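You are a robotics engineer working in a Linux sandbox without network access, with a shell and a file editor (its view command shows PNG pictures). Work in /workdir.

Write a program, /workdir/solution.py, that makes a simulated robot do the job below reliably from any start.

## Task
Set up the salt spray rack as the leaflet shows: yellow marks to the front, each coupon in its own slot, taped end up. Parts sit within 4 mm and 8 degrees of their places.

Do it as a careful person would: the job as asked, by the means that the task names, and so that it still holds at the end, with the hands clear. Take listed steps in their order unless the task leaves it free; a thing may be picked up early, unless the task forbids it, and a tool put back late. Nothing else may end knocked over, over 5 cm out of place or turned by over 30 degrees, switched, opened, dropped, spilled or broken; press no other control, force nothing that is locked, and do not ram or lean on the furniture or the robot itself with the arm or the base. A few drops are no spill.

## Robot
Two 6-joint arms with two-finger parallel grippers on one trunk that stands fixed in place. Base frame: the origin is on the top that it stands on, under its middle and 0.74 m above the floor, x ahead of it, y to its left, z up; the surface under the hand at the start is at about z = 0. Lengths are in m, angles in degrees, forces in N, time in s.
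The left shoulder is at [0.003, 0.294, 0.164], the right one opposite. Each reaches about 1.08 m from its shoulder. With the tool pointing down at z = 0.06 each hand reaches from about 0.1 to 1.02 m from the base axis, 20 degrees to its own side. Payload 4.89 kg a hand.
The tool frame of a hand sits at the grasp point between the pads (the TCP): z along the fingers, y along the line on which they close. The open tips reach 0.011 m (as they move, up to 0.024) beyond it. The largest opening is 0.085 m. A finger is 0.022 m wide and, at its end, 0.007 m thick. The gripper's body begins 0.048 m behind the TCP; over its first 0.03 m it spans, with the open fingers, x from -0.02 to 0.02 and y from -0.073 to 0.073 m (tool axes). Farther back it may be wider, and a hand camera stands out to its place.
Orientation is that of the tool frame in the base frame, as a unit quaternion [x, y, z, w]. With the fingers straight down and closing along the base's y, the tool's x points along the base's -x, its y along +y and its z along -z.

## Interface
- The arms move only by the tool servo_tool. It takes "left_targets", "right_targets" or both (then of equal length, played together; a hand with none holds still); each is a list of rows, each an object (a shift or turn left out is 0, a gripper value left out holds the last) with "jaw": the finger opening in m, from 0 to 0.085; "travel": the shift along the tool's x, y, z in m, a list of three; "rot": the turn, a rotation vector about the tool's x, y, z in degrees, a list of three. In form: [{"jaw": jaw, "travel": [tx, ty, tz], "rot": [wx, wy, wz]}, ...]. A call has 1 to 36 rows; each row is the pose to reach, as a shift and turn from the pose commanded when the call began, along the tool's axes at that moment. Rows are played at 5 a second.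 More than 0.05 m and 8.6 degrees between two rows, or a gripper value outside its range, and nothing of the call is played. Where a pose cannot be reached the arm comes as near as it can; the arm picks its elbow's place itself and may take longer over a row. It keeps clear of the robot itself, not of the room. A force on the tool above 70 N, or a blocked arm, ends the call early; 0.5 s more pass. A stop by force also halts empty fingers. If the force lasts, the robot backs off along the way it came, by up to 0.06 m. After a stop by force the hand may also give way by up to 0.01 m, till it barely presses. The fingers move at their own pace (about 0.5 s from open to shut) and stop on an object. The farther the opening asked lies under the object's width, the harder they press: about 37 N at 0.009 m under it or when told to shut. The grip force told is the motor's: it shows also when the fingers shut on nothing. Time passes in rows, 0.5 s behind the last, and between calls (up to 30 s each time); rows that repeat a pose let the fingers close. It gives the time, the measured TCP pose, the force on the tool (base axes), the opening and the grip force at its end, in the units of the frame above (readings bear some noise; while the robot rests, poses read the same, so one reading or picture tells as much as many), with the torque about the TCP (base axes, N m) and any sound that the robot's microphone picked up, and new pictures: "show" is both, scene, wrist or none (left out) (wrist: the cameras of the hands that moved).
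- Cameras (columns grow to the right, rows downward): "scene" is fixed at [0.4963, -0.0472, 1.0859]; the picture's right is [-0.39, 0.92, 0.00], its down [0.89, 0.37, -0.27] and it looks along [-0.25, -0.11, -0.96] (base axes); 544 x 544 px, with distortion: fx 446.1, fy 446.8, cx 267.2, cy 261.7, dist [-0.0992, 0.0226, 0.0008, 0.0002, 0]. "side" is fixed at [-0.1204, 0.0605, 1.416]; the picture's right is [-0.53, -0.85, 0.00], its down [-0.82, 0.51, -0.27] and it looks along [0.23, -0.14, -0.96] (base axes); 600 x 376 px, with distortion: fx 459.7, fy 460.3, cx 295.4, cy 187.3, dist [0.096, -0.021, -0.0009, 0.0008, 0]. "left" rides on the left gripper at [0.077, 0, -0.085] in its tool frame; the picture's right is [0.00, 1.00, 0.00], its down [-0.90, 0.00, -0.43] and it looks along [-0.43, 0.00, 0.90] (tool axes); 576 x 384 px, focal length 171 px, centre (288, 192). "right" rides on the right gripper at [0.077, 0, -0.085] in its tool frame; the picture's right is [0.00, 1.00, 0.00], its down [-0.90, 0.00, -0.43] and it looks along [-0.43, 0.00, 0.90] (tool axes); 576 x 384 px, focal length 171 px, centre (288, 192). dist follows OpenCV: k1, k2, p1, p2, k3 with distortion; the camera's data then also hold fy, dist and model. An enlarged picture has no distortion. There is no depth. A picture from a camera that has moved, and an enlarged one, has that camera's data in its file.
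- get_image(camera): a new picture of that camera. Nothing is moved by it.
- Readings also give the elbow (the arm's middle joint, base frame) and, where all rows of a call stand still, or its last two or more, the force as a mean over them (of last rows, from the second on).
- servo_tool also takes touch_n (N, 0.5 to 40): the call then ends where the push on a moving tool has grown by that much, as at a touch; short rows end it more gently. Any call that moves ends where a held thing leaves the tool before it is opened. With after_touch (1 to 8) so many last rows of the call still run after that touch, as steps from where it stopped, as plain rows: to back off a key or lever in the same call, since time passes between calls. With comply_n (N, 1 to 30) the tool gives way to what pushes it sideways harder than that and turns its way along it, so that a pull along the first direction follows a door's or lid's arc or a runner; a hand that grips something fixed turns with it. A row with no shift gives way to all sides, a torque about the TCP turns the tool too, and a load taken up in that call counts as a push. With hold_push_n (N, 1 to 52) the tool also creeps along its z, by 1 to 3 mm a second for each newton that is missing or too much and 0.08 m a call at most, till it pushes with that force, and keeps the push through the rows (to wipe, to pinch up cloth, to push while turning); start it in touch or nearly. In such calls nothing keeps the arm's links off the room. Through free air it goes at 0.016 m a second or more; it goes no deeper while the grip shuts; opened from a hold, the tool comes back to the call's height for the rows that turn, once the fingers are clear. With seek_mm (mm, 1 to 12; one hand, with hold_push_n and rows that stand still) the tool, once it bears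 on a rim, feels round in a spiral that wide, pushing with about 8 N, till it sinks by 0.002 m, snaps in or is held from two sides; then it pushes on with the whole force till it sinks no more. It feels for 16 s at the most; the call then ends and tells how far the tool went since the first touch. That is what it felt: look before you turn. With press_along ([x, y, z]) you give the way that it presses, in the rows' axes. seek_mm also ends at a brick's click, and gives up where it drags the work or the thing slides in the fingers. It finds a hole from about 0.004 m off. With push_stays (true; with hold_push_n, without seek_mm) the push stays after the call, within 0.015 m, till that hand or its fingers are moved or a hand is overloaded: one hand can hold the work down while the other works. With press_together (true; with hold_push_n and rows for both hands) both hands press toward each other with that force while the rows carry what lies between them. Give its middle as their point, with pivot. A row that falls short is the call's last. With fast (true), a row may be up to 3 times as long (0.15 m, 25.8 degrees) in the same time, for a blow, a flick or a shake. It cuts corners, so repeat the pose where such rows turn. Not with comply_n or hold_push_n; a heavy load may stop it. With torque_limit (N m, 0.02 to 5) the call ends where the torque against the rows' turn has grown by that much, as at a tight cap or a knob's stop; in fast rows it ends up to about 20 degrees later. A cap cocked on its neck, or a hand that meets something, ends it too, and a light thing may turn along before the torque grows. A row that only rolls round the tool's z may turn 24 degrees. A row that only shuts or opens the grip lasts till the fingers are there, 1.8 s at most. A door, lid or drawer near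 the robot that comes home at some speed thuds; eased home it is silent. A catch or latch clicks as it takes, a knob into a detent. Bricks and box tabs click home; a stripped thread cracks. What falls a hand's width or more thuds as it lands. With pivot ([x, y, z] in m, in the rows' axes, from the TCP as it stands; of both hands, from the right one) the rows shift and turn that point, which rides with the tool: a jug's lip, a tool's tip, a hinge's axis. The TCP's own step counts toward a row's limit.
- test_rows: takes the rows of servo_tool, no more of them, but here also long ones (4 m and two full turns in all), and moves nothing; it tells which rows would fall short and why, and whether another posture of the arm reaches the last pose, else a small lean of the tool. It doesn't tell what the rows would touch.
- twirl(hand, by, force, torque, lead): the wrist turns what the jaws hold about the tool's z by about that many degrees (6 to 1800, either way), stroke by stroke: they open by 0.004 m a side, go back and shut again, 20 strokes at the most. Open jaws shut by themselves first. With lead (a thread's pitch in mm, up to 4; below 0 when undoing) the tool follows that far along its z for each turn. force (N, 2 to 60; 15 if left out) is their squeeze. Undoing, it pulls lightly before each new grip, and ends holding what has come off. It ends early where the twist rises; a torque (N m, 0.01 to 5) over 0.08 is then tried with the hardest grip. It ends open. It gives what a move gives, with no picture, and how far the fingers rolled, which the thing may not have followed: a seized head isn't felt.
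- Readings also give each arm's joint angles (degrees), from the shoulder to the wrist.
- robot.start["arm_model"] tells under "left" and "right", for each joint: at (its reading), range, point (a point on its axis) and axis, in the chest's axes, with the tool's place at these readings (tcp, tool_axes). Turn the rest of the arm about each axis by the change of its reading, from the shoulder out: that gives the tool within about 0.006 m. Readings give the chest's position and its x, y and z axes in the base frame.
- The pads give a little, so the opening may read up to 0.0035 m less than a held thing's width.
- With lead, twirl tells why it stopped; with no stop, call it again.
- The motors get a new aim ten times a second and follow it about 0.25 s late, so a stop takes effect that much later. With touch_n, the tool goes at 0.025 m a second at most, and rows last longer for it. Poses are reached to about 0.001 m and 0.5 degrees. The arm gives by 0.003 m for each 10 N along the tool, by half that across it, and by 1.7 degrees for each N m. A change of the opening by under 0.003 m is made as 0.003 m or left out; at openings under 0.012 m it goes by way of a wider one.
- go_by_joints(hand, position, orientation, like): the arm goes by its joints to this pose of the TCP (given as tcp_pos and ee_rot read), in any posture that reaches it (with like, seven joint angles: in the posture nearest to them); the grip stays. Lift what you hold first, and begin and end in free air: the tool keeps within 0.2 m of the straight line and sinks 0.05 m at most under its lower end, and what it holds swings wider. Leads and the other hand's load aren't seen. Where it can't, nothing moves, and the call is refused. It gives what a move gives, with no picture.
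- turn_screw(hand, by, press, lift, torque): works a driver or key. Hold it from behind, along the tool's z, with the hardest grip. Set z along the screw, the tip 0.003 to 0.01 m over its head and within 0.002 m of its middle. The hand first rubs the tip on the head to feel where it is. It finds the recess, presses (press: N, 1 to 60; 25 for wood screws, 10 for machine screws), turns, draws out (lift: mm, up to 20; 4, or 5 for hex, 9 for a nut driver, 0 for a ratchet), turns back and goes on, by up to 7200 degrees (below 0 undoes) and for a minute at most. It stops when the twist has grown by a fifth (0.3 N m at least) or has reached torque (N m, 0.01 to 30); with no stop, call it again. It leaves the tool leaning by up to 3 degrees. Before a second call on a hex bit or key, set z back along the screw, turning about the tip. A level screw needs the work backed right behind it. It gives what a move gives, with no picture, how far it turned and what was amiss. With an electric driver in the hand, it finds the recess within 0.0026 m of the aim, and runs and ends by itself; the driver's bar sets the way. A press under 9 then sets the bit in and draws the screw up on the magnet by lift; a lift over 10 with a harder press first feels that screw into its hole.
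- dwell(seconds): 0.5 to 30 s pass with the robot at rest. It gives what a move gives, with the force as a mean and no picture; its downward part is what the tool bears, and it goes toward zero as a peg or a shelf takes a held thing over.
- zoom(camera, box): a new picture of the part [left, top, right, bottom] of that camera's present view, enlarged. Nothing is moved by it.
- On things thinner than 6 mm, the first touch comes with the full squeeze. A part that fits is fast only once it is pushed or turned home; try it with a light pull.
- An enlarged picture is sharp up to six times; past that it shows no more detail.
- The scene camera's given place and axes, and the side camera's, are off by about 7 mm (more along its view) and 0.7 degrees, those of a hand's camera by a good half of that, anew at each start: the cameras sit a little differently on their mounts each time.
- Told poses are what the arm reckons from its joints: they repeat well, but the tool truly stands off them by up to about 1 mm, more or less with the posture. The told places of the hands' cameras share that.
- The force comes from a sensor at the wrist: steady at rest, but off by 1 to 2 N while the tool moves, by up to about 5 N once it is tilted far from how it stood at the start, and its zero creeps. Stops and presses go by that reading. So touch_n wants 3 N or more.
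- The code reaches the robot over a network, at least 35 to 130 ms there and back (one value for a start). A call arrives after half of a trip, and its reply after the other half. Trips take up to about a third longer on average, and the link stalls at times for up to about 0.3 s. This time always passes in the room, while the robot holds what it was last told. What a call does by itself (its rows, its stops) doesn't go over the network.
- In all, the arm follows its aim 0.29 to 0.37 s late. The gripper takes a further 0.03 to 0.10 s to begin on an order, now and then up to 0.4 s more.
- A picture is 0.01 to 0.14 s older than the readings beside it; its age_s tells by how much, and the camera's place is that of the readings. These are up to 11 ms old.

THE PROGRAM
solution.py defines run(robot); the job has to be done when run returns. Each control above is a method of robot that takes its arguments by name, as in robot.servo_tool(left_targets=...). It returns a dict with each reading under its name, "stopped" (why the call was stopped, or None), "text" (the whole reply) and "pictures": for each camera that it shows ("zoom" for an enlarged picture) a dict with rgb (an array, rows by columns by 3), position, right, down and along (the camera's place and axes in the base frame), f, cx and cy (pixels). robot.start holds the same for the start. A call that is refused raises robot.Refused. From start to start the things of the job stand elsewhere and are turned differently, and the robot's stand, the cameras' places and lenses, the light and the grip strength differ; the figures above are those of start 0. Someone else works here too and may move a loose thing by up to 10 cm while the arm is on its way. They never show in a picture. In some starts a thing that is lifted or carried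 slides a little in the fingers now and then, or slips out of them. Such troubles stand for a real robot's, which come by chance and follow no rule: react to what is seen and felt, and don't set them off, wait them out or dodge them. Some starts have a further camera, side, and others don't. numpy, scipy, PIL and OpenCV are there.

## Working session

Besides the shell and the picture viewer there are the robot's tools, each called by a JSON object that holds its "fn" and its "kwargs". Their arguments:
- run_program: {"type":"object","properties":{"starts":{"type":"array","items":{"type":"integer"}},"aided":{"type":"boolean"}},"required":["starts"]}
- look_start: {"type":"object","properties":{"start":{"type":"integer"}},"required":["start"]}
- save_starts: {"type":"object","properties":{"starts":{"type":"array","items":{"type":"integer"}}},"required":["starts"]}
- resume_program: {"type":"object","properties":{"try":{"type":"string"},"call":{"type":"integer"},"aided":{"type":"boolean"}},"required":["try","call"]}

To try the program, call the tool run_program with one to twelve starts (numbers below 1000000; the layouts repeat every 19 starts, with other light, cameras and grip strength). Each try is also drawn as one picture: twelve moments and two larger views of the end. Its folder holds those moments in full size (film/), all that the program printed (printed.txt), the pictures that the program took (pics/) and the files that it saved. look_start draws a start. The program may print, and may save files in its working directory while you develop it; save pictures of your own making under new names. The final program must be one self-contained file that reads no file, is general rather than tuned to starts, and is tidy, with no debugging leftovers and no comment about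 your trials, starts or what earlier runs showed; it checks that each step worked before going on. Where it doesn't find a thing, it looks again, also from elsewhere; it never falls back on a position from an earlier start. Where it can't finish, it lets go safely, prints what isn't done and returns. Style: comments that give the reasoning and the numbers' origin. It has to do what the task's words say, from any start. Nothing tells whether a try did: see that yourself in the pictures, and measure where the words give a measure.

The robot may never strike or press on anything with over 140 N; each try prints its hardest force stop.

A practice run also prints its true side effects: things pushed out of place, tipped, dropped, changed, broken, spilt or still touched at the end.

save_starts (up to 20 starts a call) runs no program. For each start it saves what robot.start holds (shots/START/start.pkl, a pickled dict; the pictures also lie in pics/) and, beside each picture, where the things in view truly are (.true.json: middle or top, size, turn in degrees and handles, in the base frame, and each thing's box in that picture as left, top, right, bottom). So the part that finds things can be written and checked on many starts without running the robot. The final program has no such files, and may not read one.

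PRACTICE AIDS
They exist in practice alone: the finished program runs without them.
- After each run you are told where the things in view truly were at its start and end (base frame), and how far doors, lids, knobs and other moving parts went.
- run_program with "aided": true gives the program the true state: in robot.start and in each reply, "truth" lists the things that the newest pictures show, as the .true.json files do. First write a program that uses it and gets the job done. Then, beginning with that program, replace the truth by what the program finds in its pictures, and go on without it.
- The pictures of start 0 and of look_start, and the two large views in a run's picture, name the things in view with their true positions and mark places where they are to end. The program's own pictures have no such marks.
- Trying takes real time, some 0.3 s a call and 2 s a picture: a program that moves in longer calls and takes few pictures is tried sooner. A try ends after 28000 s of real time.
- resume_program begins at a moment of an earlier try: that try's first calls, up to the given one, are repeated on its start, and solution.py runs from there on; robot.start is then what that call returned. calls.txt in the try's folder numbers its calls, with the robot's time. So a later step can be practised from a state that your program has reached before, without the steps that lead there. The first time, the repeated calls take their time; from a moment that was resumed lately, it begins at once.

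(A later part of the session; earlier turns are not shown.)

```bash
cd /workdir && cat src/50_arms.py src/55_plan.py src/60_views.py
```

```text
# ------------------------------------------------------------------ moving the arms
class Trouble(Exception):
    """A step did not go as planned; the caller looks again and tries anew."""


class Arms:
    """The robot's latest readings, and poses turned into rows of servo_tool."""

    def __init__(self, robot):
        self.robot, self.state = robot, dict(robot.start)

    def call(self, name, **arguments):
        try:
            reply = getattr(self.robot, name)(**arguments)
        except self.robot.Refused as refusal:
            raise Trouble(f"a call was refused ({refusal})") from None
        self.state.update(reply)
        return reply

    def tool(self, hand):
        R = Rotation.from_quat(self.state[hand + "_ee_rot"]).as_matrix()
        return pose(self.state[hand + "_tcp_pos"], R)

    def joints(self, hand):
        return np.delete(np.array(self.state[hand + "_joint angles"], float), 2)

    def jaw(self, hand):
        return float(np.clip(self.state[hand + "_gripper_width"], 0, OPEN))

    def follow(self, hand, poses, step, rest=0, touch=None):
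        """Plays a path of closely spaced poses; tells whether it ended early at a touch of so many N.

        Rows are picked from it as far apart as `step` (m) and the turn that goes
        with it (8 degrees for 45 mm) allow; `rest` rows let the arm come to rest."""
        poses = np.asarray(poses)
        while len(poses):
            D = inv(self.tool(hand)) @ poses
            moves = np.hstack([D[:, :3, 3], Rotation.from_matrix(D[:, :3, :3]).as_rotvec(degrees=True)])
            picked, last = [], np.zeros(6)
            for i, move in enumerate(moves):
                ahead = moves[min(i + 1, len(moves) - 1)] - last
                if i == len(moves) - 1 or max(norm(ahead[:3]), norm(ahead[3:]) * 0.045 / 8) > step:
                    picked.append(i)
                    last = move
                    if len(picked) == 36 - rest or norm(move[3:]) > 150:
                        break
            aim, poses = poses[picked[-1]], poses[picked[-1] + 1:]
            picked += picked[-1:] * (0 if len(poses) else rest)
            rows = [{"travel": moves[i, :3].tolist(), "rot": moves[i, 3:].tolist()} for i in picked]
            options = {"touch_n": touch} if touch else {}
            stopped = self.call("servo_tool", **{hand + "_targets": rows}, **options)["stopped"]
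            if stopped and "as was asked" in stopped:
                return True
            if stopped or gap(self.tool(hand), aim)[0] > 0.012:
                raise Trouble(stopped or f"the {hand} arm fell short")
        return False

    def line(self, hand, T, step=0.03, rest=0, touch=None):
        now = self.tool(hand)
        far, turned = gap(now, T)
        n = int(4 * max(far, turned * 0.045 / 8) / step) + 1
        return self.follow(hand, [between(now, T, (i + 1) / n) for i in range(n)], step, rest, touch)

    def settle(self, hand, T):
        """Goes straight to T and takes out what the move left over."""
        for _ in range(3):
            far, turned = gap(self.tool(hand), T)
            if far > 0.0004 or turned > 0.2:
                self.line(hand, T, 0.012, rest=2)

    def set_jaw(self, hand, jaw):
        self.call("servo_tool", **{hand + "_targets": [{"jaw": float(np.clip(jaw, 0, OPEN))}] * 2})


# ------------------------------------------------------------------ room to move
# Gaps that the robot's own guard keeps, over and above the model of its body:
# to the same arm, to the other arm and to the mast.
GUARD_SELF, GUARD_OTHER, GUARD_MAST = 0.025, 0.033, 0.008
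# The room wanted on the way: of hand and of arm to things, and of both beyond the guard.
MARGINS = (0.02, 0.012, 0.004)
# How far the farthest part of the arm moves for a degree of each joint, in m.
SWEEP = np.radians([0.8, 0.8, 0.6, 0.3, 0.27, 0.12])


def stretch(postures, step=0.012):
    """Closely spaced postures on the straight joint moves through those given."""
    legs = [np.linspace(a, b, int(norm((b - a) * SWEEP) / step) + 2)[1:] for a, b in zip(postures, postures[1:])]
    return np.vstack([postures[0], *legs])


class Space:
    """Where one arm may be, with a given jaw opening and load.

    Walls stand on the `table`'s far and side edges; `load` are spheres in the tool frame;
    `neighbour` is the posture of the other arm, or None if that is still to be chosen."""

    def __init__(self, hand, jaw, solids, table, neighbour=None, load=None):
        self.hand, self.solids, self.table, self.load = hand, solids, table, load
        self.spheres = hand_spheres(jaw)
        idle = other(hand)
        foot = ARM_FOOT * MIRROR[idle]
        body = [FOOT[idle], drum(0.07, 0.06, 0.23, *foot[:2])]
        if neighbour is not None:
            T = skeleton(idle, neighbour)[0][0]
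            body += arm_solids(idle, neighbour, [])
            body += [box(-0.02, 0.02, -0.08, 0.08, -0.1, 0.024).moved(T),
                     box(-0.06, 0.105, -0.035, 0.035, -0.15, -0.074).moved(T)]
        self.body = ([s.moved(np.eye(4), GUARD_OTHER) for s in body]
                     + [s.moved(np.eye(4), GUARD_MAST) for s in MAST])

    def to_things(self, P, r):
        _, far, right, left = self.table
        booth = np.min([P[..., 2], far - P[..., 0], left - P[..., 1], P[..., 1] - right], 0) - r
        return np.minimum(clearance(self.solids, P, r), booth.min(1))

    def gaps(self, Q):
        """For each posture the three kinds of room in MARGINS, and the height of forearm and hand."""
        T, links = skeleton(self.hand, Q)
        H, hand_r = carried(T, self.spheres)
        L, link_r = link_spheres(links)
        wrist = LINK_OF >= 5
        body = np.min([clearance(self.body, H, hand_r), clearance(self.body, L, link_r),
                       to_links(links, (0, 1, 2, 4), H, hand_r) - GUARD_SELF,
                       to_links(links, (0, 1, 2), L[:, wrist], link_r[wrist]) - GUARD_SELF], 0)
        height = np.minimum((H[..., 2] - hand_r).min(1), (L[..., 2] - link_r)[:, LINK_OF >= 4].min(1))
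        # The model is the rougher the farther from the pads: 2 mm more for the hand, 6 for the arm.
        hand = self.to_things(H, hand_r + 0.002 * (np.arange(len(hand_r)) >= PADS))
        if self.load is not None:
            C, load_r = carried(T, self.load)
            hand = np.minimum(hand, self.to_things(C, load_r))
            body = np.min([body, clearance(self.body, C, load_r) + GUARD_MAST,
                           to_links(links, (0, 1, 2, 4), C, load_r) - 0.01], 0)
        return np.stack([hand, self.to_things(L, link_r + 0.006), body, height], 1)

    def roomy(self, Q, floor):
        """Which of the postures (NaN for none) have the full margins and lie above `floor`."""
        ok = ~np.isnan(Q[:, 0])
        if ok.any():
            ok[ok] = np.all(self.gaps(Q[ok]) >= (*MARGINS, floor), 1)
        return ok

    def room(self, paths):
        """The least room along each of some short paths of tool poses (n x m x 4 x 4)."""
        paths = np.asarray(paths)
        Q = solve_arm(self.hand, paths).reshape(len(paths), -1, 6)
        with np.errstate(invalid="ignore"):
            ok = np.all(np.abs(np.diff(Q, axis=1, prepend=Q[:, :1])) < 60, (1, 2))
        least = np.full(len(paths), -1.0)
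        if ok.any():
            least[ok] = (self.gaps(Q[ok].reshape(-1, 6))[:, :3] + (0, 0, 0.004)).reshape(ok.sum(), -1).min(1)
        return least

    def free(self, Q, ends, floor, slope=0.25):
        """Whether the postures have their margins, or less only near one of the `ends` that has less itself."""
        away = norm((Q[:, None] - ends) * SWEEP)[..., None]
        wanted = np.minimum((self.gaps(ends) - 0.002 + slope * away).min(1), (*MARGINS, floor))
        return np.all(self.gaps(Q) >= wanted)

    def rise(self, q, floor):
        """Postures in which the hand stands ever higher over where it is, as far as it can rise."""
        postures, T = [q], skeleton(self.hand, q)[0][0]
        for higher in solve_arm(self.hand, [shift(z=z) @ T for z in (0.02, 0.04, 0.07, 0.11, 0.16, 0.22, 0.3)]):
            if not np.all(np.abs(higher - postures[-1]) < 60):
                break
            if not self.free(stretch([postures[-1], higher]), postures[-1][None], floor, 0):
                break
            postures.append(higher)
        return postures

    def route(self, start, goal, floor):
        """Legs (lists of postures) from start to goal: up as little as will do, across, down. Or None."""
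        up, down = self.rise(start, floor), self.rise(goal, floor)
        for i, j in sorted(np.ndindex(len(up), len(down)), key=lambda ij: sum(ij) + max(ij)):
            across = np.array([up[i], down[j]])
            if self.free(stretch(across), across, floor):
                return [leg for leg in (up[:i + 1], across, down[j::-1]) if len(leg) > 1]
        up, down = up[:5], down[:5]
        across = self.search(np.array([up[-1], down[-1]]), floor)
        return across and [leg for leg in (up, *zip(across, across[1:]), down[::-1]) if len(leg) > 1]

    def search(self, ends, floor):
        """Grows a tree of free moves from each end until the two meet (RRT-Connect)."""
        rng = np.random.default_rng(0)
        trees = [[[q]] for q in ends]

        def nearest(tree, q):
            return tree[np.argmin(norm((np.array([branch[-1] for branch in tree]) - q) * SWEEP))]

        def free(a, b):
            return self.free(stretch([a, b], 0.02), ends, floor, 0.1)

        for i in range(600):
            q = rng.uniform([-130, -50, 30, -40, 60, -165], [140, 60, 150, 40, 120, 165])
            q[3] += q[1] + q[2]  # the tool points roughly down
            grown, met = trees[i % 2], trees[1 - i % 2]
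            branch = nearest(grown, q)
            q = branch[-1] + (q - branch[-1]) * min(1, rng.uniform(0.05, 0.4) / norm((q - branch[-1]) * SWEEP))
            if free(branch[-1], q):
                grown.append(branch + [q])
                if free(q, nearest(met, q)[-1]):
                    path = (grown[-1] + nearest(met, q)[::-1])[::-1 if i % 2 else 1]
                    short = [0]
                    while short[-1] < len(path) - 1:
                        k = short[-1]
                        short.append(next(j for j in range(len(path) - 1, k, -1) if j == k + 1 or free(path[k], path[j])))
                    return [path[k] for k in short]
        return None


# ------------------------------------------------------------------ pictures
# A hand's camera in its tool frame (x right, y down, z ahead), as told.
MOUNT = pose((0.077, 0, -0.085), np.array([[0, 1, 0], [-0.9026, 0, -0.4305], [-0.4305, 0, 0.9026]]).T)
TABLE_RGB = np.array([52.0, 122.0, 175.0])


class Camera:
    """What has been found out about a camera: how it truly sits, and its colour cast."""

    def __init__(self, picture):
        self.f, self.centre = picture["f"], np.array([picture["cx"], picture["cy"]])
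        self.size = np.array(picture["rgb"].shape[1::-1])
        self.error, self.gain, self.blues = np.eye(4), np.ones(3), []

    def part(self, points, margin):
        """The box to enlarge, 3.5 times at most, for points given in the camera's frame."""
        half = middle = self.size / 2
        if points is not None:
            depth = np.maximum(points[:, 2:], 0.03)
            low, high = (np.clip(extreme(self.centre + self.f * (points[:, :2] + side * margin) / depth, 0), 0, self.size)
                         for extreme, side in ((np.min, -1), (np.max, 1)))
            half = half * np.clip(np.max((high - low) / self.size), 1 / 3.5, 1)
            middle = np.clip((low + high) / 2, half, self.size - half)
        return [int(round(v)) for v in (*(middle - half), *(middle + half))]

    def balance(self, picture):
        """Sets the gains so that the table, which fills much of a picture from high up, has its usual blue."""
        rgb = picture["rgb"][::4, ::4].reshape(-1, 3).astype(float)
        red, blue, bright = colour(rgb).T
        table = (red < -0.4) & (blue > 0.1) & (bright > 4)
        if table.sum() > 100:
            self.blues.append(np.median(rgb[table], 0))
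            self.gain = TABLE_RGB / np.median(self.blues, 0)


class View:
    """A picture with its camera's pose and the solids of the robot that may be in it."""

    def __init__(self, picture, camera, tool, robot):
        self.camera, self.robot, self.f = camera, robot, picture["f"]
        axes = np.column_stack([picture[k] for k in ("right", "down", "along")])
        self.told = pose((tool @ MOUNT)[:3, 3], Rotation.from_matrix(axes).as_matrix())
        self.centre = np.array([picture["cx"], picture["cy"]]) - 0.5
        rgb = picture["rgb"] * camera.gain
        self.rgb = cv2.GaussianBlur(rgb.astype(np.float32), (0, 0), 0.8)
        self.last = np.array(rgb.shape[1::-1]) - 1
        self.code = (np.minimum(self.rgb, 255).astype(np.int32) // 4) @ np.array([4096, 64, 1], np.int32)

    @property
    def T(self):
        return self.told @ self.camera.error

    def project(self, X):
        d = apply(inv(self.T), X)
        return self.centre + self.f * d[..., :2] / np.maximum(d[..., 2:], 1e-4)

    def shows(self, uv, margin=3):
        return np.all((uv > margin) & (uv < self.last - margin), -1)

    def at(self, image, uv):
        u, v = np.moveaxis(np.clip(uv + 0.5, 0, self.last).astype(int), -1, 0)
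        return image[v, u]

    def likeness(self, paint, uv):
        return LIKENESS[paint, self.at(self.code, uv)]

    def rays(self, uv):
        return apply(self.T, np.insert((uv - self.centre) / self.f, 2, 1, -1)) - self.T[:3, 3]

    def cover(self, X):
        """The pixels (every second one) inside the outline of the points X, or next to it."""
        mask = np.zeros(self.code[::2, ::2].shape, np.uint8)
        if len(X):
            cv2.fillConvexPoly(mask, cv2.convexHull(np.clip(self.project(X) / 2, -1e4, 1e4).round().astype(np.int32)), 1)
        return cv2.dilate(mask, None) > 0

    @cached_property
    def unblocked(self):
        """The pixels in which the robot is not before the table, worked out for every eighth."""
        u, v = np.meshgrid(np.arange(3.5, self.last[0], 8), np.arange(3.5, self.last[1], 8))
        ray, eye = self.rays(np.column_stack([u.ravel(), v.ravel()])), self.T[:3, 3]
        X = eye + ray * (eye[2] / np.maximum(-ray[:, 2:], 0.05))
        seen = (self.sees(X, []) & (ray[:, 2] < -0.05)).reshape(u.shape).astype(np.uint8)
        return cv2.resize(seen, self.code.shape[::-1], interpolation=cv2.INTER_NEAREST) > 0

    def sees(self, X, solids):
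        """Which points lie in the picture with neither the solids nor the robot before them."""
        seen, eye = self.shows(self.project(X)), self.T[:3, 3]
        if seen.any():
            middle = X[seen].mean(0)
            spread = norm(X[seen] - middle).max()
            for s in solids + self.robot:
                t = np.clip((s.T[:3, 3] - eye) @ (middle - eye) / np.sum((middle - eye) ** 2), 0, 1)
                if norm(eye + t * (middle - eye) - s.T[:3, 3]) < norm(s.reach) * (1 + spread / norm(middle - eye)) + t * spread:
                    seen &= ~s.blocks(eye, X)
        return seen


# ------------------------------------------------------------------ fitting a thing to its edges
PEAKS = 4


class Edges:
    """A thing's edge points in one view, each with the picture's edges within `reach` (m) of it."""

    def __init__(self, view, look, T, solids, reach):
        eye = view.T[:3, 3]
        i, outward, crease = look.outline(apply(inv(T), eye))
        seen = view.sees(apply(T, look.rim[i]), solids + [s.moved(T) for s in look.solids])
        i, outward, self.crease = i[seen], outward[seen], crease[seen]
        self.view, self.X = view, apply(T, look.rim[i])
        if not len(i):
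            return
        uv = view.project(self.X)
        along = unit(view.project(apply(T, look.rim[i] + 1e-5 * look.tangent[i])) - uv)
        out = along[:, ::-1] * [1, -1]
        out *= np.sign(np.sum(out * (view.project(apply(T, look.rim[i] + 1e-5 * outward)) - uv), 1))[:, None]
        # How the point moves along `out` in the picture (px) for a shift in the room (m).
        self.rate = np.column_stack([np.sum(out * (view.project(self.X + d) - uv), 1) / 1e-5 for d in 1e-5 * np.eye(3)])
        self.scale = view.f / norm(self.X - eye)
        wide = int(min(reach * self.scale.mean(), 60)) + 4
        steps = np.arange(-wide, wide + 1)
        line = uv[:, None] + steps[:, None] * out[:, None]
        rgb = np.mean([cv2.remap(view.rgb, (line + k * along[:, None]).astype(np.float32), None, cv2.INTER_LINEAR,
                                 borderMode=cv2.BORDER_REPLICATE) for k in (-1.5, 0, 1.5)], 0)
        # A change of hue counts for more than one of brightness, which shadows make as well.
        change = rgb[:, 2:] - rgb[:, :-2]
        change = norm(change - 0.6 * change.mean(-1, keepdims=True))
        a, b, c = change[:, :-2], change[:, 1:-1], change[:, 2:]
        inside, outside = (view.likeness(look.rim_paint[i, None], line[:, 2:-2] + k * out[:, None]) for k in (-2.2, 2.2))
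        merit = (b >= a) * (b > c) * b * b / (b * b + 4 ** 2) * (0.3 + 0.7 * inside)
        merit *= np.where(self.crease[:, None], 0.4, 1 - 0.4 * outside) * view.shows(line[:, 2:-2], 2)
        offset = steps[2:-2] + 0.5 * (a - c) / np.minimum(a - 2 * b + c, -1e-6)
        best = np.argsort(-merit, 1)[:, :PEAKS]
        self.offset, self.merit = np.take_along_axis(offset, best, 1), np.take_along_axis(merit, best, 1)
        self.full = np.where(self.crease, 0.4, 1.0)

    def slopes(self, F):
        """The points' moves in the picture for small shifts and turns along and about the axes of F."""
        return np.hstack([self.rate @ F[:3, :3], np.cross(self.X - F[:3, 3], self.rate) @ F[:3, :3]])


def slack(shifts, turns):
    """How far a pose may be off along (mm) and about (degrees) the three axes."""
    return np.concatenate([np.array(shifts) / 1000, np.radians(turns)])


def align(edges, J, reach, tries):
    """The unknowns z (in units of their slack) that lay most edge points on edges; J is px per unit.

    Each try draws the points to the edges near them, in a range that narrows to a
    pixel; several tries keep a line from settling on its neighbour."""
    offset, merit, scale = (np.concatenate([getattr(e, k) for e in edges]) for k in ("offset", "merit", "scale"))
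    rng = np.random.default_rng(0)
    z = rng.normal(size=(tries, J.shape[1]))
    z *= np.minimum(1, rng.uniform(0, 0.7 * reach, tries) / (np.std(z @ J.T / scale, 1) + 1e-9))[:, None]
    z[0] = 0
    for width in np.geomspace(0.35 * reach, 0.00025, 9):
        sigma = np.hypot(width * scale, 0.8)
        miss = offset - (z @ J.T)[..., None]
        near = merit * np.exp(-0.5 * (miss / sigma[:, None]) ** 2)
        # Neighbouring points share their errors, so ten of them count as one.
        weight = 0.1 / (near.sum(-1) + 0.2) / sigma ** 2
        H = (J.T * (weight * near.sum(-1))[:, None]) @ J + np.eye(J.shape[1])
        z += np.linalg.solve(H, ((weight * np.sum(near * miss, -1)) @ J - 0.3 * z)[..., None])[..., 0]
    return z[np.argmax(near.max(-1).sum(-1) - 0.5 * np.sum(z * z, 1))]


def fit(look, T, views, solids, play, axes=None, reach=0.008):
    """The pose near T that suits the views best; `play` is the slack about `axes` (default: its own)."""
    while True:
        edges = [e for e in (Edges(v, look, T, solids, reach) for v in views) if len(e.X)]
        if not edges:
            return T
        F = T @ shift(*look.centre) if axes is None else axes
        z = align(edges, np.vstack([e.slopes(F) for e in edges]) * play, reach, 24 if reach > 0.002 else 1)
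        T = F @ small(z * play) @ inv(F) @ T
        if reach < 0.002:
            return T
        reach /= 2.5


def agreement(look, T, views, solids):
    """How much of the thing is in view, and the shares of its edges and colours that are found there."""
    found = due = painted = spots = 0
    for view in views:
        e = Edges(view, look, T, solids, 0.001)
        if len(e.X):
            sigma = np.hypot(0.0005 * e.scale, 1)[:, None]
            found += np.sum(np.max(e.merit * np.exp(-0.5 * (e.offset / sigma) ** 2), 1))
            due += e.full.sum()
        X = apply(T, look.spot)
        facing = np.sum(look.spot_normal @ T[:3, :3].T * unit(view.T[:3, 3] - X), 1).clip(0)
        facing *= view.sees(X, solids + [s.moved(T) for s in look.solids])
        painted += facing @ view.likeness(look.spot_paint, view.project(X))
        spots += facing.sum()
    return due, found / max(due, 1), painted / max(spots, 1)


STANDING = slack((8, 8, 0), (0, 0, 5))
# The task gives the hand cameras' error as about 4 mm and 0.4 degrees.
MOUNT_SLACK = slack((5, 5, 5), (0.5, 0.5, 0.5))


def calibrate(things, views, hiding):
    """Fits the places of standing things and the cameras' errors together.

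    A camera's error turns with its hand while the things stay, so views from
    different sides tell the two apart."""
    cameras = list({id(v.camera): v.camera for v in views}.values())
    for reach in (0.016, 0.008, 0.004, 0.002, 0.001):
        edges, rows = [], []
        for i, thing in enumerate(things):
            for view in views:
                e = Edges(view, thing.look, thing.T, hiding(thing), reach)
                if len(e.X):
                    J = np.zeros((len(e.X), len(things) + len(cameras), 6))
                    J[:, i] = e.slopes(thing.T) * STANDING
                    J[:, len(things) + cameras.index(view.camera)] = -e.slopes(view.T) * MOUNT_SLACK
                    edges.append(e)
                    rows.append(J.reshape(len(J), -1))
        if not edges:
            return
        z = align(edges, np.vstack(rows), reach, 1).reshape(-1, 6)
        for thing, step in zip(things, z):
            thing.T = thing.T @ small(step * STANDING)
        for camera, step in zip(cameras, z[len(things):]):
            camera.error = camera.error @ small(step * MOUNT_SLACK)
```

```bash
cd /workdir && cat src/65_search.py src/70_scene.py src/75_body.py
```

```text
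# ------------------------------------------------------------------ finding things
TABLE = PAINT_NAMES.index("table")


def table_extent(views):
    """The blue top's near, far, right and left edge. Walls stand on the last three."""
    x, y = np.meshgrid(np.arange(-0.4, 1.1, 0.005), np.arange(-1.2, 1.2, 0.005), indexing="ij")
    blue = seen = 0
    for view in views:
        uv = view.project(np.stack([x, y, 0 * x], -1))
        clear = view.shows(uv) & view.at(view.unblocked, uv)
        seen, blue = seen + clear, blue + clear * (view.likeness(TABLE, uv) > 0.5)
    top = cv2.morphologyEx((blue > 0.4 * seen).astype(np.uint8), cv2.MORPH_OPEN, np.ones((5, 5)))
    # A row or column belongs to the table if 15 cm of it are blue.
    rows, columns = x[top.sum(1) >= 30, 0], y[0, top.sum(0) >= 30]
    if not (len(rows) and len(columns)):
        raise Trouble("the table top is not in view")
    # Whatever is hidden, it reaches at least round the feet of mast and arms.
    return np.array([min(rows.min(), -0.05), rows.max(), min(columns.min(), -0.52), max(columns.max(), 0.52)])


class Clues:
    """Where a view has colours of `look` that neither the table nor a known thing accounts for."""

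    def __init__(self, view, look, known, table):
        self.view, self.look = view, look
        code = view.code[::2, ::2]
        top = np.stack(np.meshgrid(np.linspace(*table[:2], 30), np.linspace(*table[2:], 30), 0), -1).reshape(-1, 3)
        usable = view.unblocked[::2, ::2] & view.cover(top[apply(inv(view.T), top)[:, 2] > 0.02])
        new = 1 - LIKENESS[TABLE, code]
        for thing in known:
            if not view.shows(view.project(apply(thing.T, thing.look.spot))).any():
                continue
            if thing.kind is LEAFLET:  # its drawings show every part
                usable &= ~view.cover(apply(thing.T, [*thing.look.corners, (-0.21, 0.097, 0), (0.21, 0.097, 0)]))
                continue
            for block in thing.look.blocks:
                inside = view.cover(apply(thing.T, np.vstack([block.low, block.top])))
                new[inside] *= 1 - LIKENESS[PAINT_NAMES.index(block.paint), code[inside]]
        # A pixel speaks for the thing if it has its colour and is new, and against it if it has not.
        paints, self.layer = np.unique(look.spot_paint, return_inverse=True)
        like = np.array([LIKENESS[paint, code] for paint in paints])
        self.maps = np.pad(usable * (like * (new - 0.15) - 0.45 * (1 - like)), ((0, 0), (1, 1), (1, 1)))
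        lens = np.array([[view.f, 0, view.centre[0] + 3], [0, view.f, view.centre[1] + 3], [0, 0, 2]])
        self.onto_maps = lens @ inv(view.T)[:3]

    def gain(self, T, spots):
        """How well the first so many points of the thing suit the clues, in each of the poses T."""
        look = self.look
        points = np.insert(look.spot[:spots], 3, 1, 1).T.astype(np.float32)
        u, v, w = (self.onto_maps @ T).astype(np.float32).transpose(1, 0, 2) @ points
        w = np.maximum(w, 1e-3)
        u, v = ((a / w).clip(0, n - 1).astype(np.int32) for a, n in zip((u, v), self.maps.shape[:0:-1]))
        eye = np.einsum("ki,kij->kj", self.view.T[:3, 3] - T[:, :3, 3], T[:, :3, :3])
        facing = np.maximum(unit(eye - look.centre) @ look.spot_normal[:spots].T, 0)
        return np.mean(facing * self.maps[self.layer[:spots], v, u], 1)


def turns(vectors):
    T = np.tile(np.eye(4), (len(vectors), 1, 1))
    T[:, :3, :3] = Rotation.from_rotvec(vectors).as_matrix()
    return T


def candidates(look, clues, area, upright, rng):
    """Poses whose colours suit the clues, best first.

    Random poses all over `area` are sifted with ever more points of the thing,
    and the best of them climb on by random steps."""
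    def best(T, spots, n):
        return T[np.argsort(-sum(c.gain(T, spots) for c in clues))[:n]]

    def lowest(T):
        return np.min(T[:, 2, :3] @ look.corners[::1 + len(look.corners) // 50].T + T[:, 2, 3:], 1)

    near, far, right, left = area
    n = int(np.clip((far - near) * (left - right) * (4e4 if upright else 3e5), 5000, 1.5e5))
    T = turns(rng.uniform(0, 2 * np.pi, (n, 1)) * UP)
    if not upright:  # half of them square to the table, the others any way round
        T[::2] = T[::2] @ turns(np.pi / 2 * np.array([(0, 0, 0), (1, 0, 0), (0, 1, 0)]))[np.arange(len(T[::2])) % 3]
        T[1::2] = T[1::2] @ turns(rng.normal(size=(n // 2, 3)) * 1.5)
        T[:, 2, 3] = rng.exponential(0.012, n) - lowest(T)
    T[:, :2, 3] = rng.uniform((near, right), (far, left), (n, 2)) - T[:, :2, :3] @ look.centre
    T = best(best(T, 24, 2000), 120, 60)
    free = np.array([1, 1, 0, 0, 0, 1] if upright else [1] * 6)
    for size in np.geomspace(0.5, 0.04, 8 if upright else 14):
        step = rng.normal(size=(len(T) * 24, 6)) * free * size * rng.uniform(0.2, 1, (len(T) * 24, 1))
        step[::24] = 0
        step[1::24], step[2::24], step[3::24] = np.pi * np.eye(6)[3:] * free  # end for end
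        D = turns(step[:, 3:])
        D[:, :3, 3] = step[:, :3] * look.size * 0.6
        tried = np.repeat(T, 24, 0) @ shift(*look.centre) @ D @ shift(*-look.centre)
        if not upright:
            tried[:, 2, 3] -= np.minimum(lowest(tried), 0)
        gain = sum(c.gain(tried, 200) for c in clues).reshape(-1, 24)
        order = np.argsort(-gain.max(1))[:max(16, int(0.85 * len(T)))]
        T, gain = tried.reshape(-1, 24, 4, 4)[order, gain.argmax(1)[order]], gain.max(1)[order]
    return T[gain > max(0, 0.4 * gain[0])]


# ------------------------------------------------------------------ what is where
# How far a thing may be from where it is thought to be: as it stood (about upright
# axes), after a fall (about its own) and between the pads (about the tool's).
AT_REST = slack((3, 3, 0.5), (1.5, 1.5, 3))
ANYHOW = slack((5, 5, 5), (8, 8, 8))
IN_JAWS = slack((6, 1, 8), (2, 6, 3))
# A score is the share of a thing's edges times that of its colours which the views bear out.
# Close views give about 0.5 to 0.8 where it is and under 0.2 where it is not; far ones less.
LIKELY, SURE = 0.13, 0.3


def offset(kind, A, B):
    """How far apart two poses of a thing are, for all that one can see: (m at its middle, degrees)."""
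    far = norm(apply(A, kind.look.centre) - apply(B, kind.look.centre))
    if kind.round:
        return far, angle(A[:3, 2], B[:3, 2])
    return far, min(gap(A @ a, B)[1] for a in kind.alike)


def within(kind, A, B, far, turned):
    return bool(np.all(np.less(offset(kind, A, B), (far, turned))))


class Scene:
    """The things on the table, as the pictures have shown them."""

    def __init__(self):
        kinds = (LEAFLET, BASE, STAND, REST, COMB, COMB, FUNNEL, FUNNEL, COLLECTOR, COLLECTOR, *COUPONS)
        self.things = [Thing(kind) for kind in kinds]
        self.leaflet, self.base, self.stand, self.rest = self.things[:4]
        self.parts = self.things[4:]
        self.table = None
        self.rng = np.random.default_rng(0)

    def known(self, *but):
        return [t for t in self.things if t.known and t not in but]

    def lost(self):
        return [t for t in self.things if not t.known]

    def hiding(self, thing):
        return [s.moved(t.T) for t in self.known(thing) for s in t.look.solids]

    def obstacles(self, *but):
        return [s for t in self.things if t.T is not None and t not in but for s in t.solids()]

    def put(self, thing, T):
        # A round thing's x axis is kept level, so that level grasps are among its turns.
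        if thing.kind.round:
            T = frame(T[:3, 3], T[:3, 2], np.cross(UP, T[:3, 2]) if abs(T[2, 2]) < 0.98 else (1, 0, 0))
        thing.T, thing.known = T, True

    def match(self, thing, T, views, play, axes=None, reach=0.008):
        """The score and pose of the best fit near T, and how many edge points the views show."""
        hiding = self.hiding(thing)
        T = fit(thing.look, T, views, hiding, play if thing in self.parts else STANDING, axes, reach)
        shown, edges, colours = agreement(thing.look, T, views, hiding)
        return edges * colours * min(shown / 25, 1), T, shown

    def best(self, thing, starts, views, play, axes=None, reach=0.008):
        return max((self.match(thing, T, views, play, axes, reach) for T in starts), key=lambda m: m[0])[:2]

    def refit(self, thing, views, play=AT_REST):
        """Brings a thing's pose up to date if the views bear it out; tells whether they do."""
        score, T, _ = self.match(thing, thing.T, views, play, pose(thing.middle()))
        # Less is asked of things that only shift on their foot, and that others hide in part.
        if score < (SURE if thing in self.parts and play is not STANDING else LIKELY):
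            return False
        self.put(thing, T)
        return True

    def tell_ends(self, thing, views):
        """Turns a thing end for end, about any of its axes, if its marks then suit the views better."""
        middle = shift(*thing.look.centre)
        axes = "z" if thing not in self.parts else "xyz" if thing.kind is COMB else "x"
        starts = [thing.T @ middle @ turn(axis, 180) @ inv(middle) for axis in axes]
        score, T = self.best(thing, starts, views, AT_REST, pose(thing.middle()), 0.004)
        if score > 1.02 * np.prod(agreement(thing.look, thing.T, views, self.hiding(thing))[1:]):
            self.put(thing, T)

    def refit_held(self, thing, tool, view):
        """The pose of a held thing, which may have slid down between the pads or swung; None if not seen."""
        down = unit(tool[2, 1] * tool[:3, 1] - UP)
        found = [(0, thing.T)]
        for swing in (0, -15, 15, -30, 30, -45, 45):
            if max(score for score, _ in found) < 0.45:
                swung = tool @ turn("y", swing) @ inv(tool) @ thing.T
                starts = [pose(slid * down) @ swung for slid in (0, 0.008, 0.016, 0.024, -0.008)]
                score, T = self.best(thing, starts, [view], IN_JAWS, tool)
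                found.append((score * (1 - abs(swing) / 120), T))  # the wider the swing, the less likely
        score, T = max(found, key=lambda f: f[0])
        return T if score >= (LIKELY + SURE) / 2 else None

    def review(self, views, X):
        """Marks the things near the point X as lost that the views show not to be there."""
        near = [t for t in self.known() if norm(t.middle()[:2] - X[:2]) < 0.2 + t.look.size]
        for thing in near:
            score, T, shown = self.match(thing, thing.T, views, AT_REST, pose(thing.middle()))
            thing.known = shown < 50 or (score >= LIKELY and within(thing.kind, T, thing.T, 0.008, 10))

    def find(self, thing, views, area, hints=(), tumbled=False):
        """Searches the views for a thing: colours and hints say roughly where it may be, edges settle it."""
        clues = [Clues(view, thing.look, self.known(thing), self.table) for view in views]
        found = [self.match(thing, T, views, ANYHOW) for T in hints]
        for upright in (True, False) if tumbled and thing in self.parts else (True,):
            starts = []
            for T in candidates(thing.look, clues, area, upright, self.rng):
                if len(starts) < 6 and not any(within(thing.kind, T, old, 0.008, 10) for old in starts):
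                    starts.append(T)
            found += [self.match(thing, T, views, STANDING if upright else ANYHOW, reach=0.012) for T in starts]
        twins = [t.middle() for t in self.known(thing) if t.kind is thing.kind]
        found = [(score, T) for score, T, _ in found
                 if score >= LIKELY and all(norm(apply(T, thing.look.centre) - X) > 0.025 for X in twins)]
        if found:
            self.put(thing, max(found, key=lambda f: f[0])[1])
        return bool(found)

    def vacant_holders(self):
        return [T for T in self.stand.T @ HOLDERS if all(norm(t.T[:3, 3] - T[:3, 3]) > 0.01 for t in self.known())]

    def find_coupons(self, views):
        """Tells by their colours which of the missing coupons stands in which holder of the stand."""
        missing, spots = [t for t in self.lost() if t.kind in COUPONS], self.vacant_holders()
        if not missing or not spots:
            return
        hiding = [self.hiding(None) + [s.moved(beside) for beside in spots if beside is not T for s in COUPONS[0].solids]
                  for T in spots]
        suits = [[agreement(t.look, T, views, solids)[2] for T, solids in zip(spots, hiding)] for t in missing]
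        pairs = [(missing[i], spots[j]) for i, j in zip(*linear_sum_assignment(suits, maximize=True))]
        before = [thing.T for thing, _ in pairs]
        for thing, T in pairs:
            self.put(thing, T)
        for (thing, _), T in zip(pairs, before):
            if not self.refit(thing, views):
                thing.T, thing.known = T, False


# ------------------------------------------------------------------ getting about and looking
# An empty hand travels 20 mm above whatever stands loose (79 mm at most), so that it does
# not matter if something has been moved there. Until the leaflet is found it stays above that.
OVER_LOOSE, OVER_LEAFLET = 0.1, 0.29
# A load is carried low and slowly (m a row), so that it does not get far if it slips out.
TRAVEL_STEP, CARRY_STEP = 0.045, 0.022
# Postures with the hand high up, in which an arm can wait; at HOME it is over its own side.
PARKS = np.array([(q1, q2, q3, q2 + q3, 90, 0) for q1 in range(-120, 151, 15)
                  for q2, q3 in ((0, 50), (-20, 70), (-40, 90), (-20, 95), (15, 40))], float)
HOME = np.array([0.0, -20, 70, 50, 90, 0])


class Grip:
    """What a hand holds; T is the tool's pose in the thing's frame, as in a Grasp."""

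    def __init__(self, hand, thing, width, T):
        self.hand, self.thing, self.width, self.T = hand, thing, width, T


def patch(X, reach):
    """Points on a square of the table about X, at the height of things that lie on it."""
    return np.array([(X[0] + a, X[1] + b, 0.03) for a in (-reach, 0, reach) for b in (-reach, 0, reach)])


class Body(Arms):
    """The robot in its scene: it looks at things and finds its way round them."""

    def __init__(self, robot):
        super().__init__(robot)
        self.scene, self.grip = Scene(), None
        self.cameras = {hand: Camera(robot.start["pictures"][hand]) for hand in HANDS}
        self.busy = HANDS[0]  # the hand that travelled last

    def call(self, name, **arguments):
        reply = super().call(name, **arguments)
        if self.grip:
            self.grip.thing.T = self.tool(self.grip.hand) @ inv(self.grip.T)
            if "left the tool" in (reply.get("stopped") or ""):
                name = self.grip.thing.name
                self.lose()
                raise Trouble(f"the {name} has slipped out")
        return reply

    def lose(self):
        """Opens the hand and takes its part to be somewhere on the table below."""
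        grip, self.grip = self.grip, None
        grip.thing.T = shift(z=-apply(grip.thing.T, grip.thing.look.corners)[:, 2].min()) @ grip.thing.T
        self.set_jaw(grip.hand, grip.width + PLAY)

    def holds(self, hand):
        return self.grip is not None and self.grip.hand == hand

    def floor(self, hand):
        return 0 if self.holds(hand) else OVER_LEAFLET if self.scene.leaflet.T is None else OVER_LOOSE

    def space(self, hand, alone=False):
        """The room that an arm has now; `alone` leaves the other arm out."""
        thing = load = None
        if self.holds(hand):
            thing = self.grip.thing
            load = np.column_stack([apply(inv(self.grip.T), thing.kind.spheres[:, :3]), thing.kind.spheres[:, 3]])
        return Space(hand, self.jaw(hand), self.scene.obstacles(thing), self.scene.table,
                     None if alone else self.joints(other(hand)), load)

    def drive(self, hand, q):
        """Moves an arm into a posture; tells whether there was a way. It halts at each corner, not to cut it."""
        legs = self.space(hand).route(self.joints(hand), q, self.floor(hand))
        for leg in legs or []:
            self.follow(hand, skeleton(hand, stretch(leg, 0.004))[0], CARRY_STEP if self.holds(hand) else TRAVEL_STEP,
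                        rest=2 * (leg is legs[-1]))
        return bool(legs)

    def make_room(self, hand, poses):
        """Parks the other arm high up, where it is out of this one's way through the poses."""
        idle = other(hand)
        Q = np.vstack([self.joints(hand), solve_arm(hand, poses)])
        Q = stretch(Q[~np.isnan(Q[:, 0])], 0.08)

        def room(q):
            return Space(hand, OPEN, [], self.scene.table, q).gaps(Q)[:, 2]

        wanted = np.minimum(room(None), 0.03) - 0.005
        now = self.joints(idle)
        if np.all(room(now) >= wanted) and self.tool(idle)[2, 3] > 0.33:
            return True
        parks = PARKS + [0, 0, 0, 0, 0, now[5]]
        parks = parks[self.space(idle).roomy(parks, OVER_LEAFLET)]
        parks = sorted(parks, key=lambda q: (max(np.max(wanted - room(q)), 0), norm((q - now) * SWEEP)))
        return any(self.drive(idle, q) for q in parks[:3])

    def travel(self, hand, T, then=()):
        """Takes a hand to the pose T, with room for the poses that come `then`; tells whether it got there."""
        q = solve_arm(hand, T)[0]
        if np.isnan(q).any():
            return False
        self.busy = hand
        for turn_home in ((), (hand, other(hand), hand)):  # if the arms bar each other, both draw back first
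            for arm in turn_home:
                self.drive(arm, HOME + [0, 0, 0, 0, 0, self.joints(arm)[5]])
            if self.make_room(hand, [T, *then]) and self.space(hand).gaps(q)[0, 2] > -0.003 and self.drive(hand, q):
                return True
        return False

    def look(self, hand, points=None, margin=0.015):
        """A view through the hand's camera, enlarged to the points if any are given."""
        camera, tool = self.cameras[hand], self.tool(hand)
        part = camera.part(None if points is None else apply(inv(tool @ MOUNT), points), margin)
        picture = self.call("zoom", camera=hand, box=part)["pictures"]["zoom"]
        if tool[2, 3] > OVER_LEAFLET:
            camera.balance(picture)
        robot = (arm_solids(hand, self.joints(hand), [], 0.01)[:-1] + MAST
                 + arm_solids(other(hand), self.joints(other(hand)), hand_spheres(OPEN), 0.01)
                 + [Solid(tool @ shift(*s[:3]), (0, 0, 0), s[3], True) for s in hand_spheres(self.jaw(hand))[:-3]])
        return View(picture, camera, tool, robot)

    def around(self, points, distance, count, hands=HANDS, slopes=(45, 58, 72), subject=None, margin=0.015):
        """Up to `count` views of the points from `distance` away, from sides that are open and differ.

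        The sides are drawn anew each time, so that a second look shows something new."""
        rng, X = self.scene.rng, (points.min(0) + points.max(0)) / 2
        a, e = (np.radians(v).ravel() for v in np.meshgrid(np.arange(0, 360, 30) + rng.uniform(0, 30), slopes))
        sights = np.column_stack([np.cos(a) * np.cos(e), np.sin(a) * np.cos(e), -np.sin(e)])
        near = [s for s in self.scene.hiding(subject) + MAST + list(FOOT.values()) if s.distance(X) < distance]
        hidden = np.array([np.any([s.blocks(X - distance * d, points) for s in near] + [[False] * len(points)], 0).mean()
                           for d in sights])
        # The points are put 15 degrees above the picture's middle, clear of the fingers.
        tools = np.array([frame(X - distance * d, d, np.cross(d, UP)) @ turn("z", roll) @ turn("x", -15) @ inv(MOUNT)
                          for d in sights for roll in (0, 90, 180, 270)])
        sights, cost = np.repeat(sights, 4, 0), np.repeat(5 * hidden, 4) + 1 + tools[:, 2, 2]
        Q = {hand: solve_arm(hand, tools) for hand in hands}
        costs = {hand: np.where(self.space(hand, alone=True).roomy(Q[hand], self.floor(hand)), cost, np.inf) for hand in hands}
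        views = []
        for _ in range(count + 2):
            total = {h: costs[h] + np.nan_to_num(norm((Q[h] - self.joints(h)) * SWEEP)) + (h != self.busy) for h in hands}
            hand = min(hands, key=lambda h: total[h].min())
            i = total[hand].argmin()
            if len(views) == count or np.isinf(total[hand][i]):
                break
            if self.jaw(hand) < 0.05:
                self.set_jaw(hand, 0.06)
            if self.travel(hand, tools[i]):
                views.append(self.look(hand, points, margin))
            for h in hands:
                costs[h] += 3 * np.exp(-(angle(sights, sights[i]) / (0.7 * (90 - np.mean(slopes)) + 12)) ** 2)
        return views

    def sweep(self):
        """Views of the whole table from high up, each patch from two sides."""
        near, far, right, left = self.scene.table
        views = []
        for hand, side in (("left", 1), ("right", -1)):
            for x, y, count in ((0.3, 0, 1), (0.7, 0, 1), (0.7, 1, 2), (0.3, 1, 2)):
                X = near + x * (far - near), (right + left) / 2 + side * y * (left - right) / 3
                views += self.around(patch(X, 0.19), 0.5, count, [hand], (62, 72, 82))
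        return views
```

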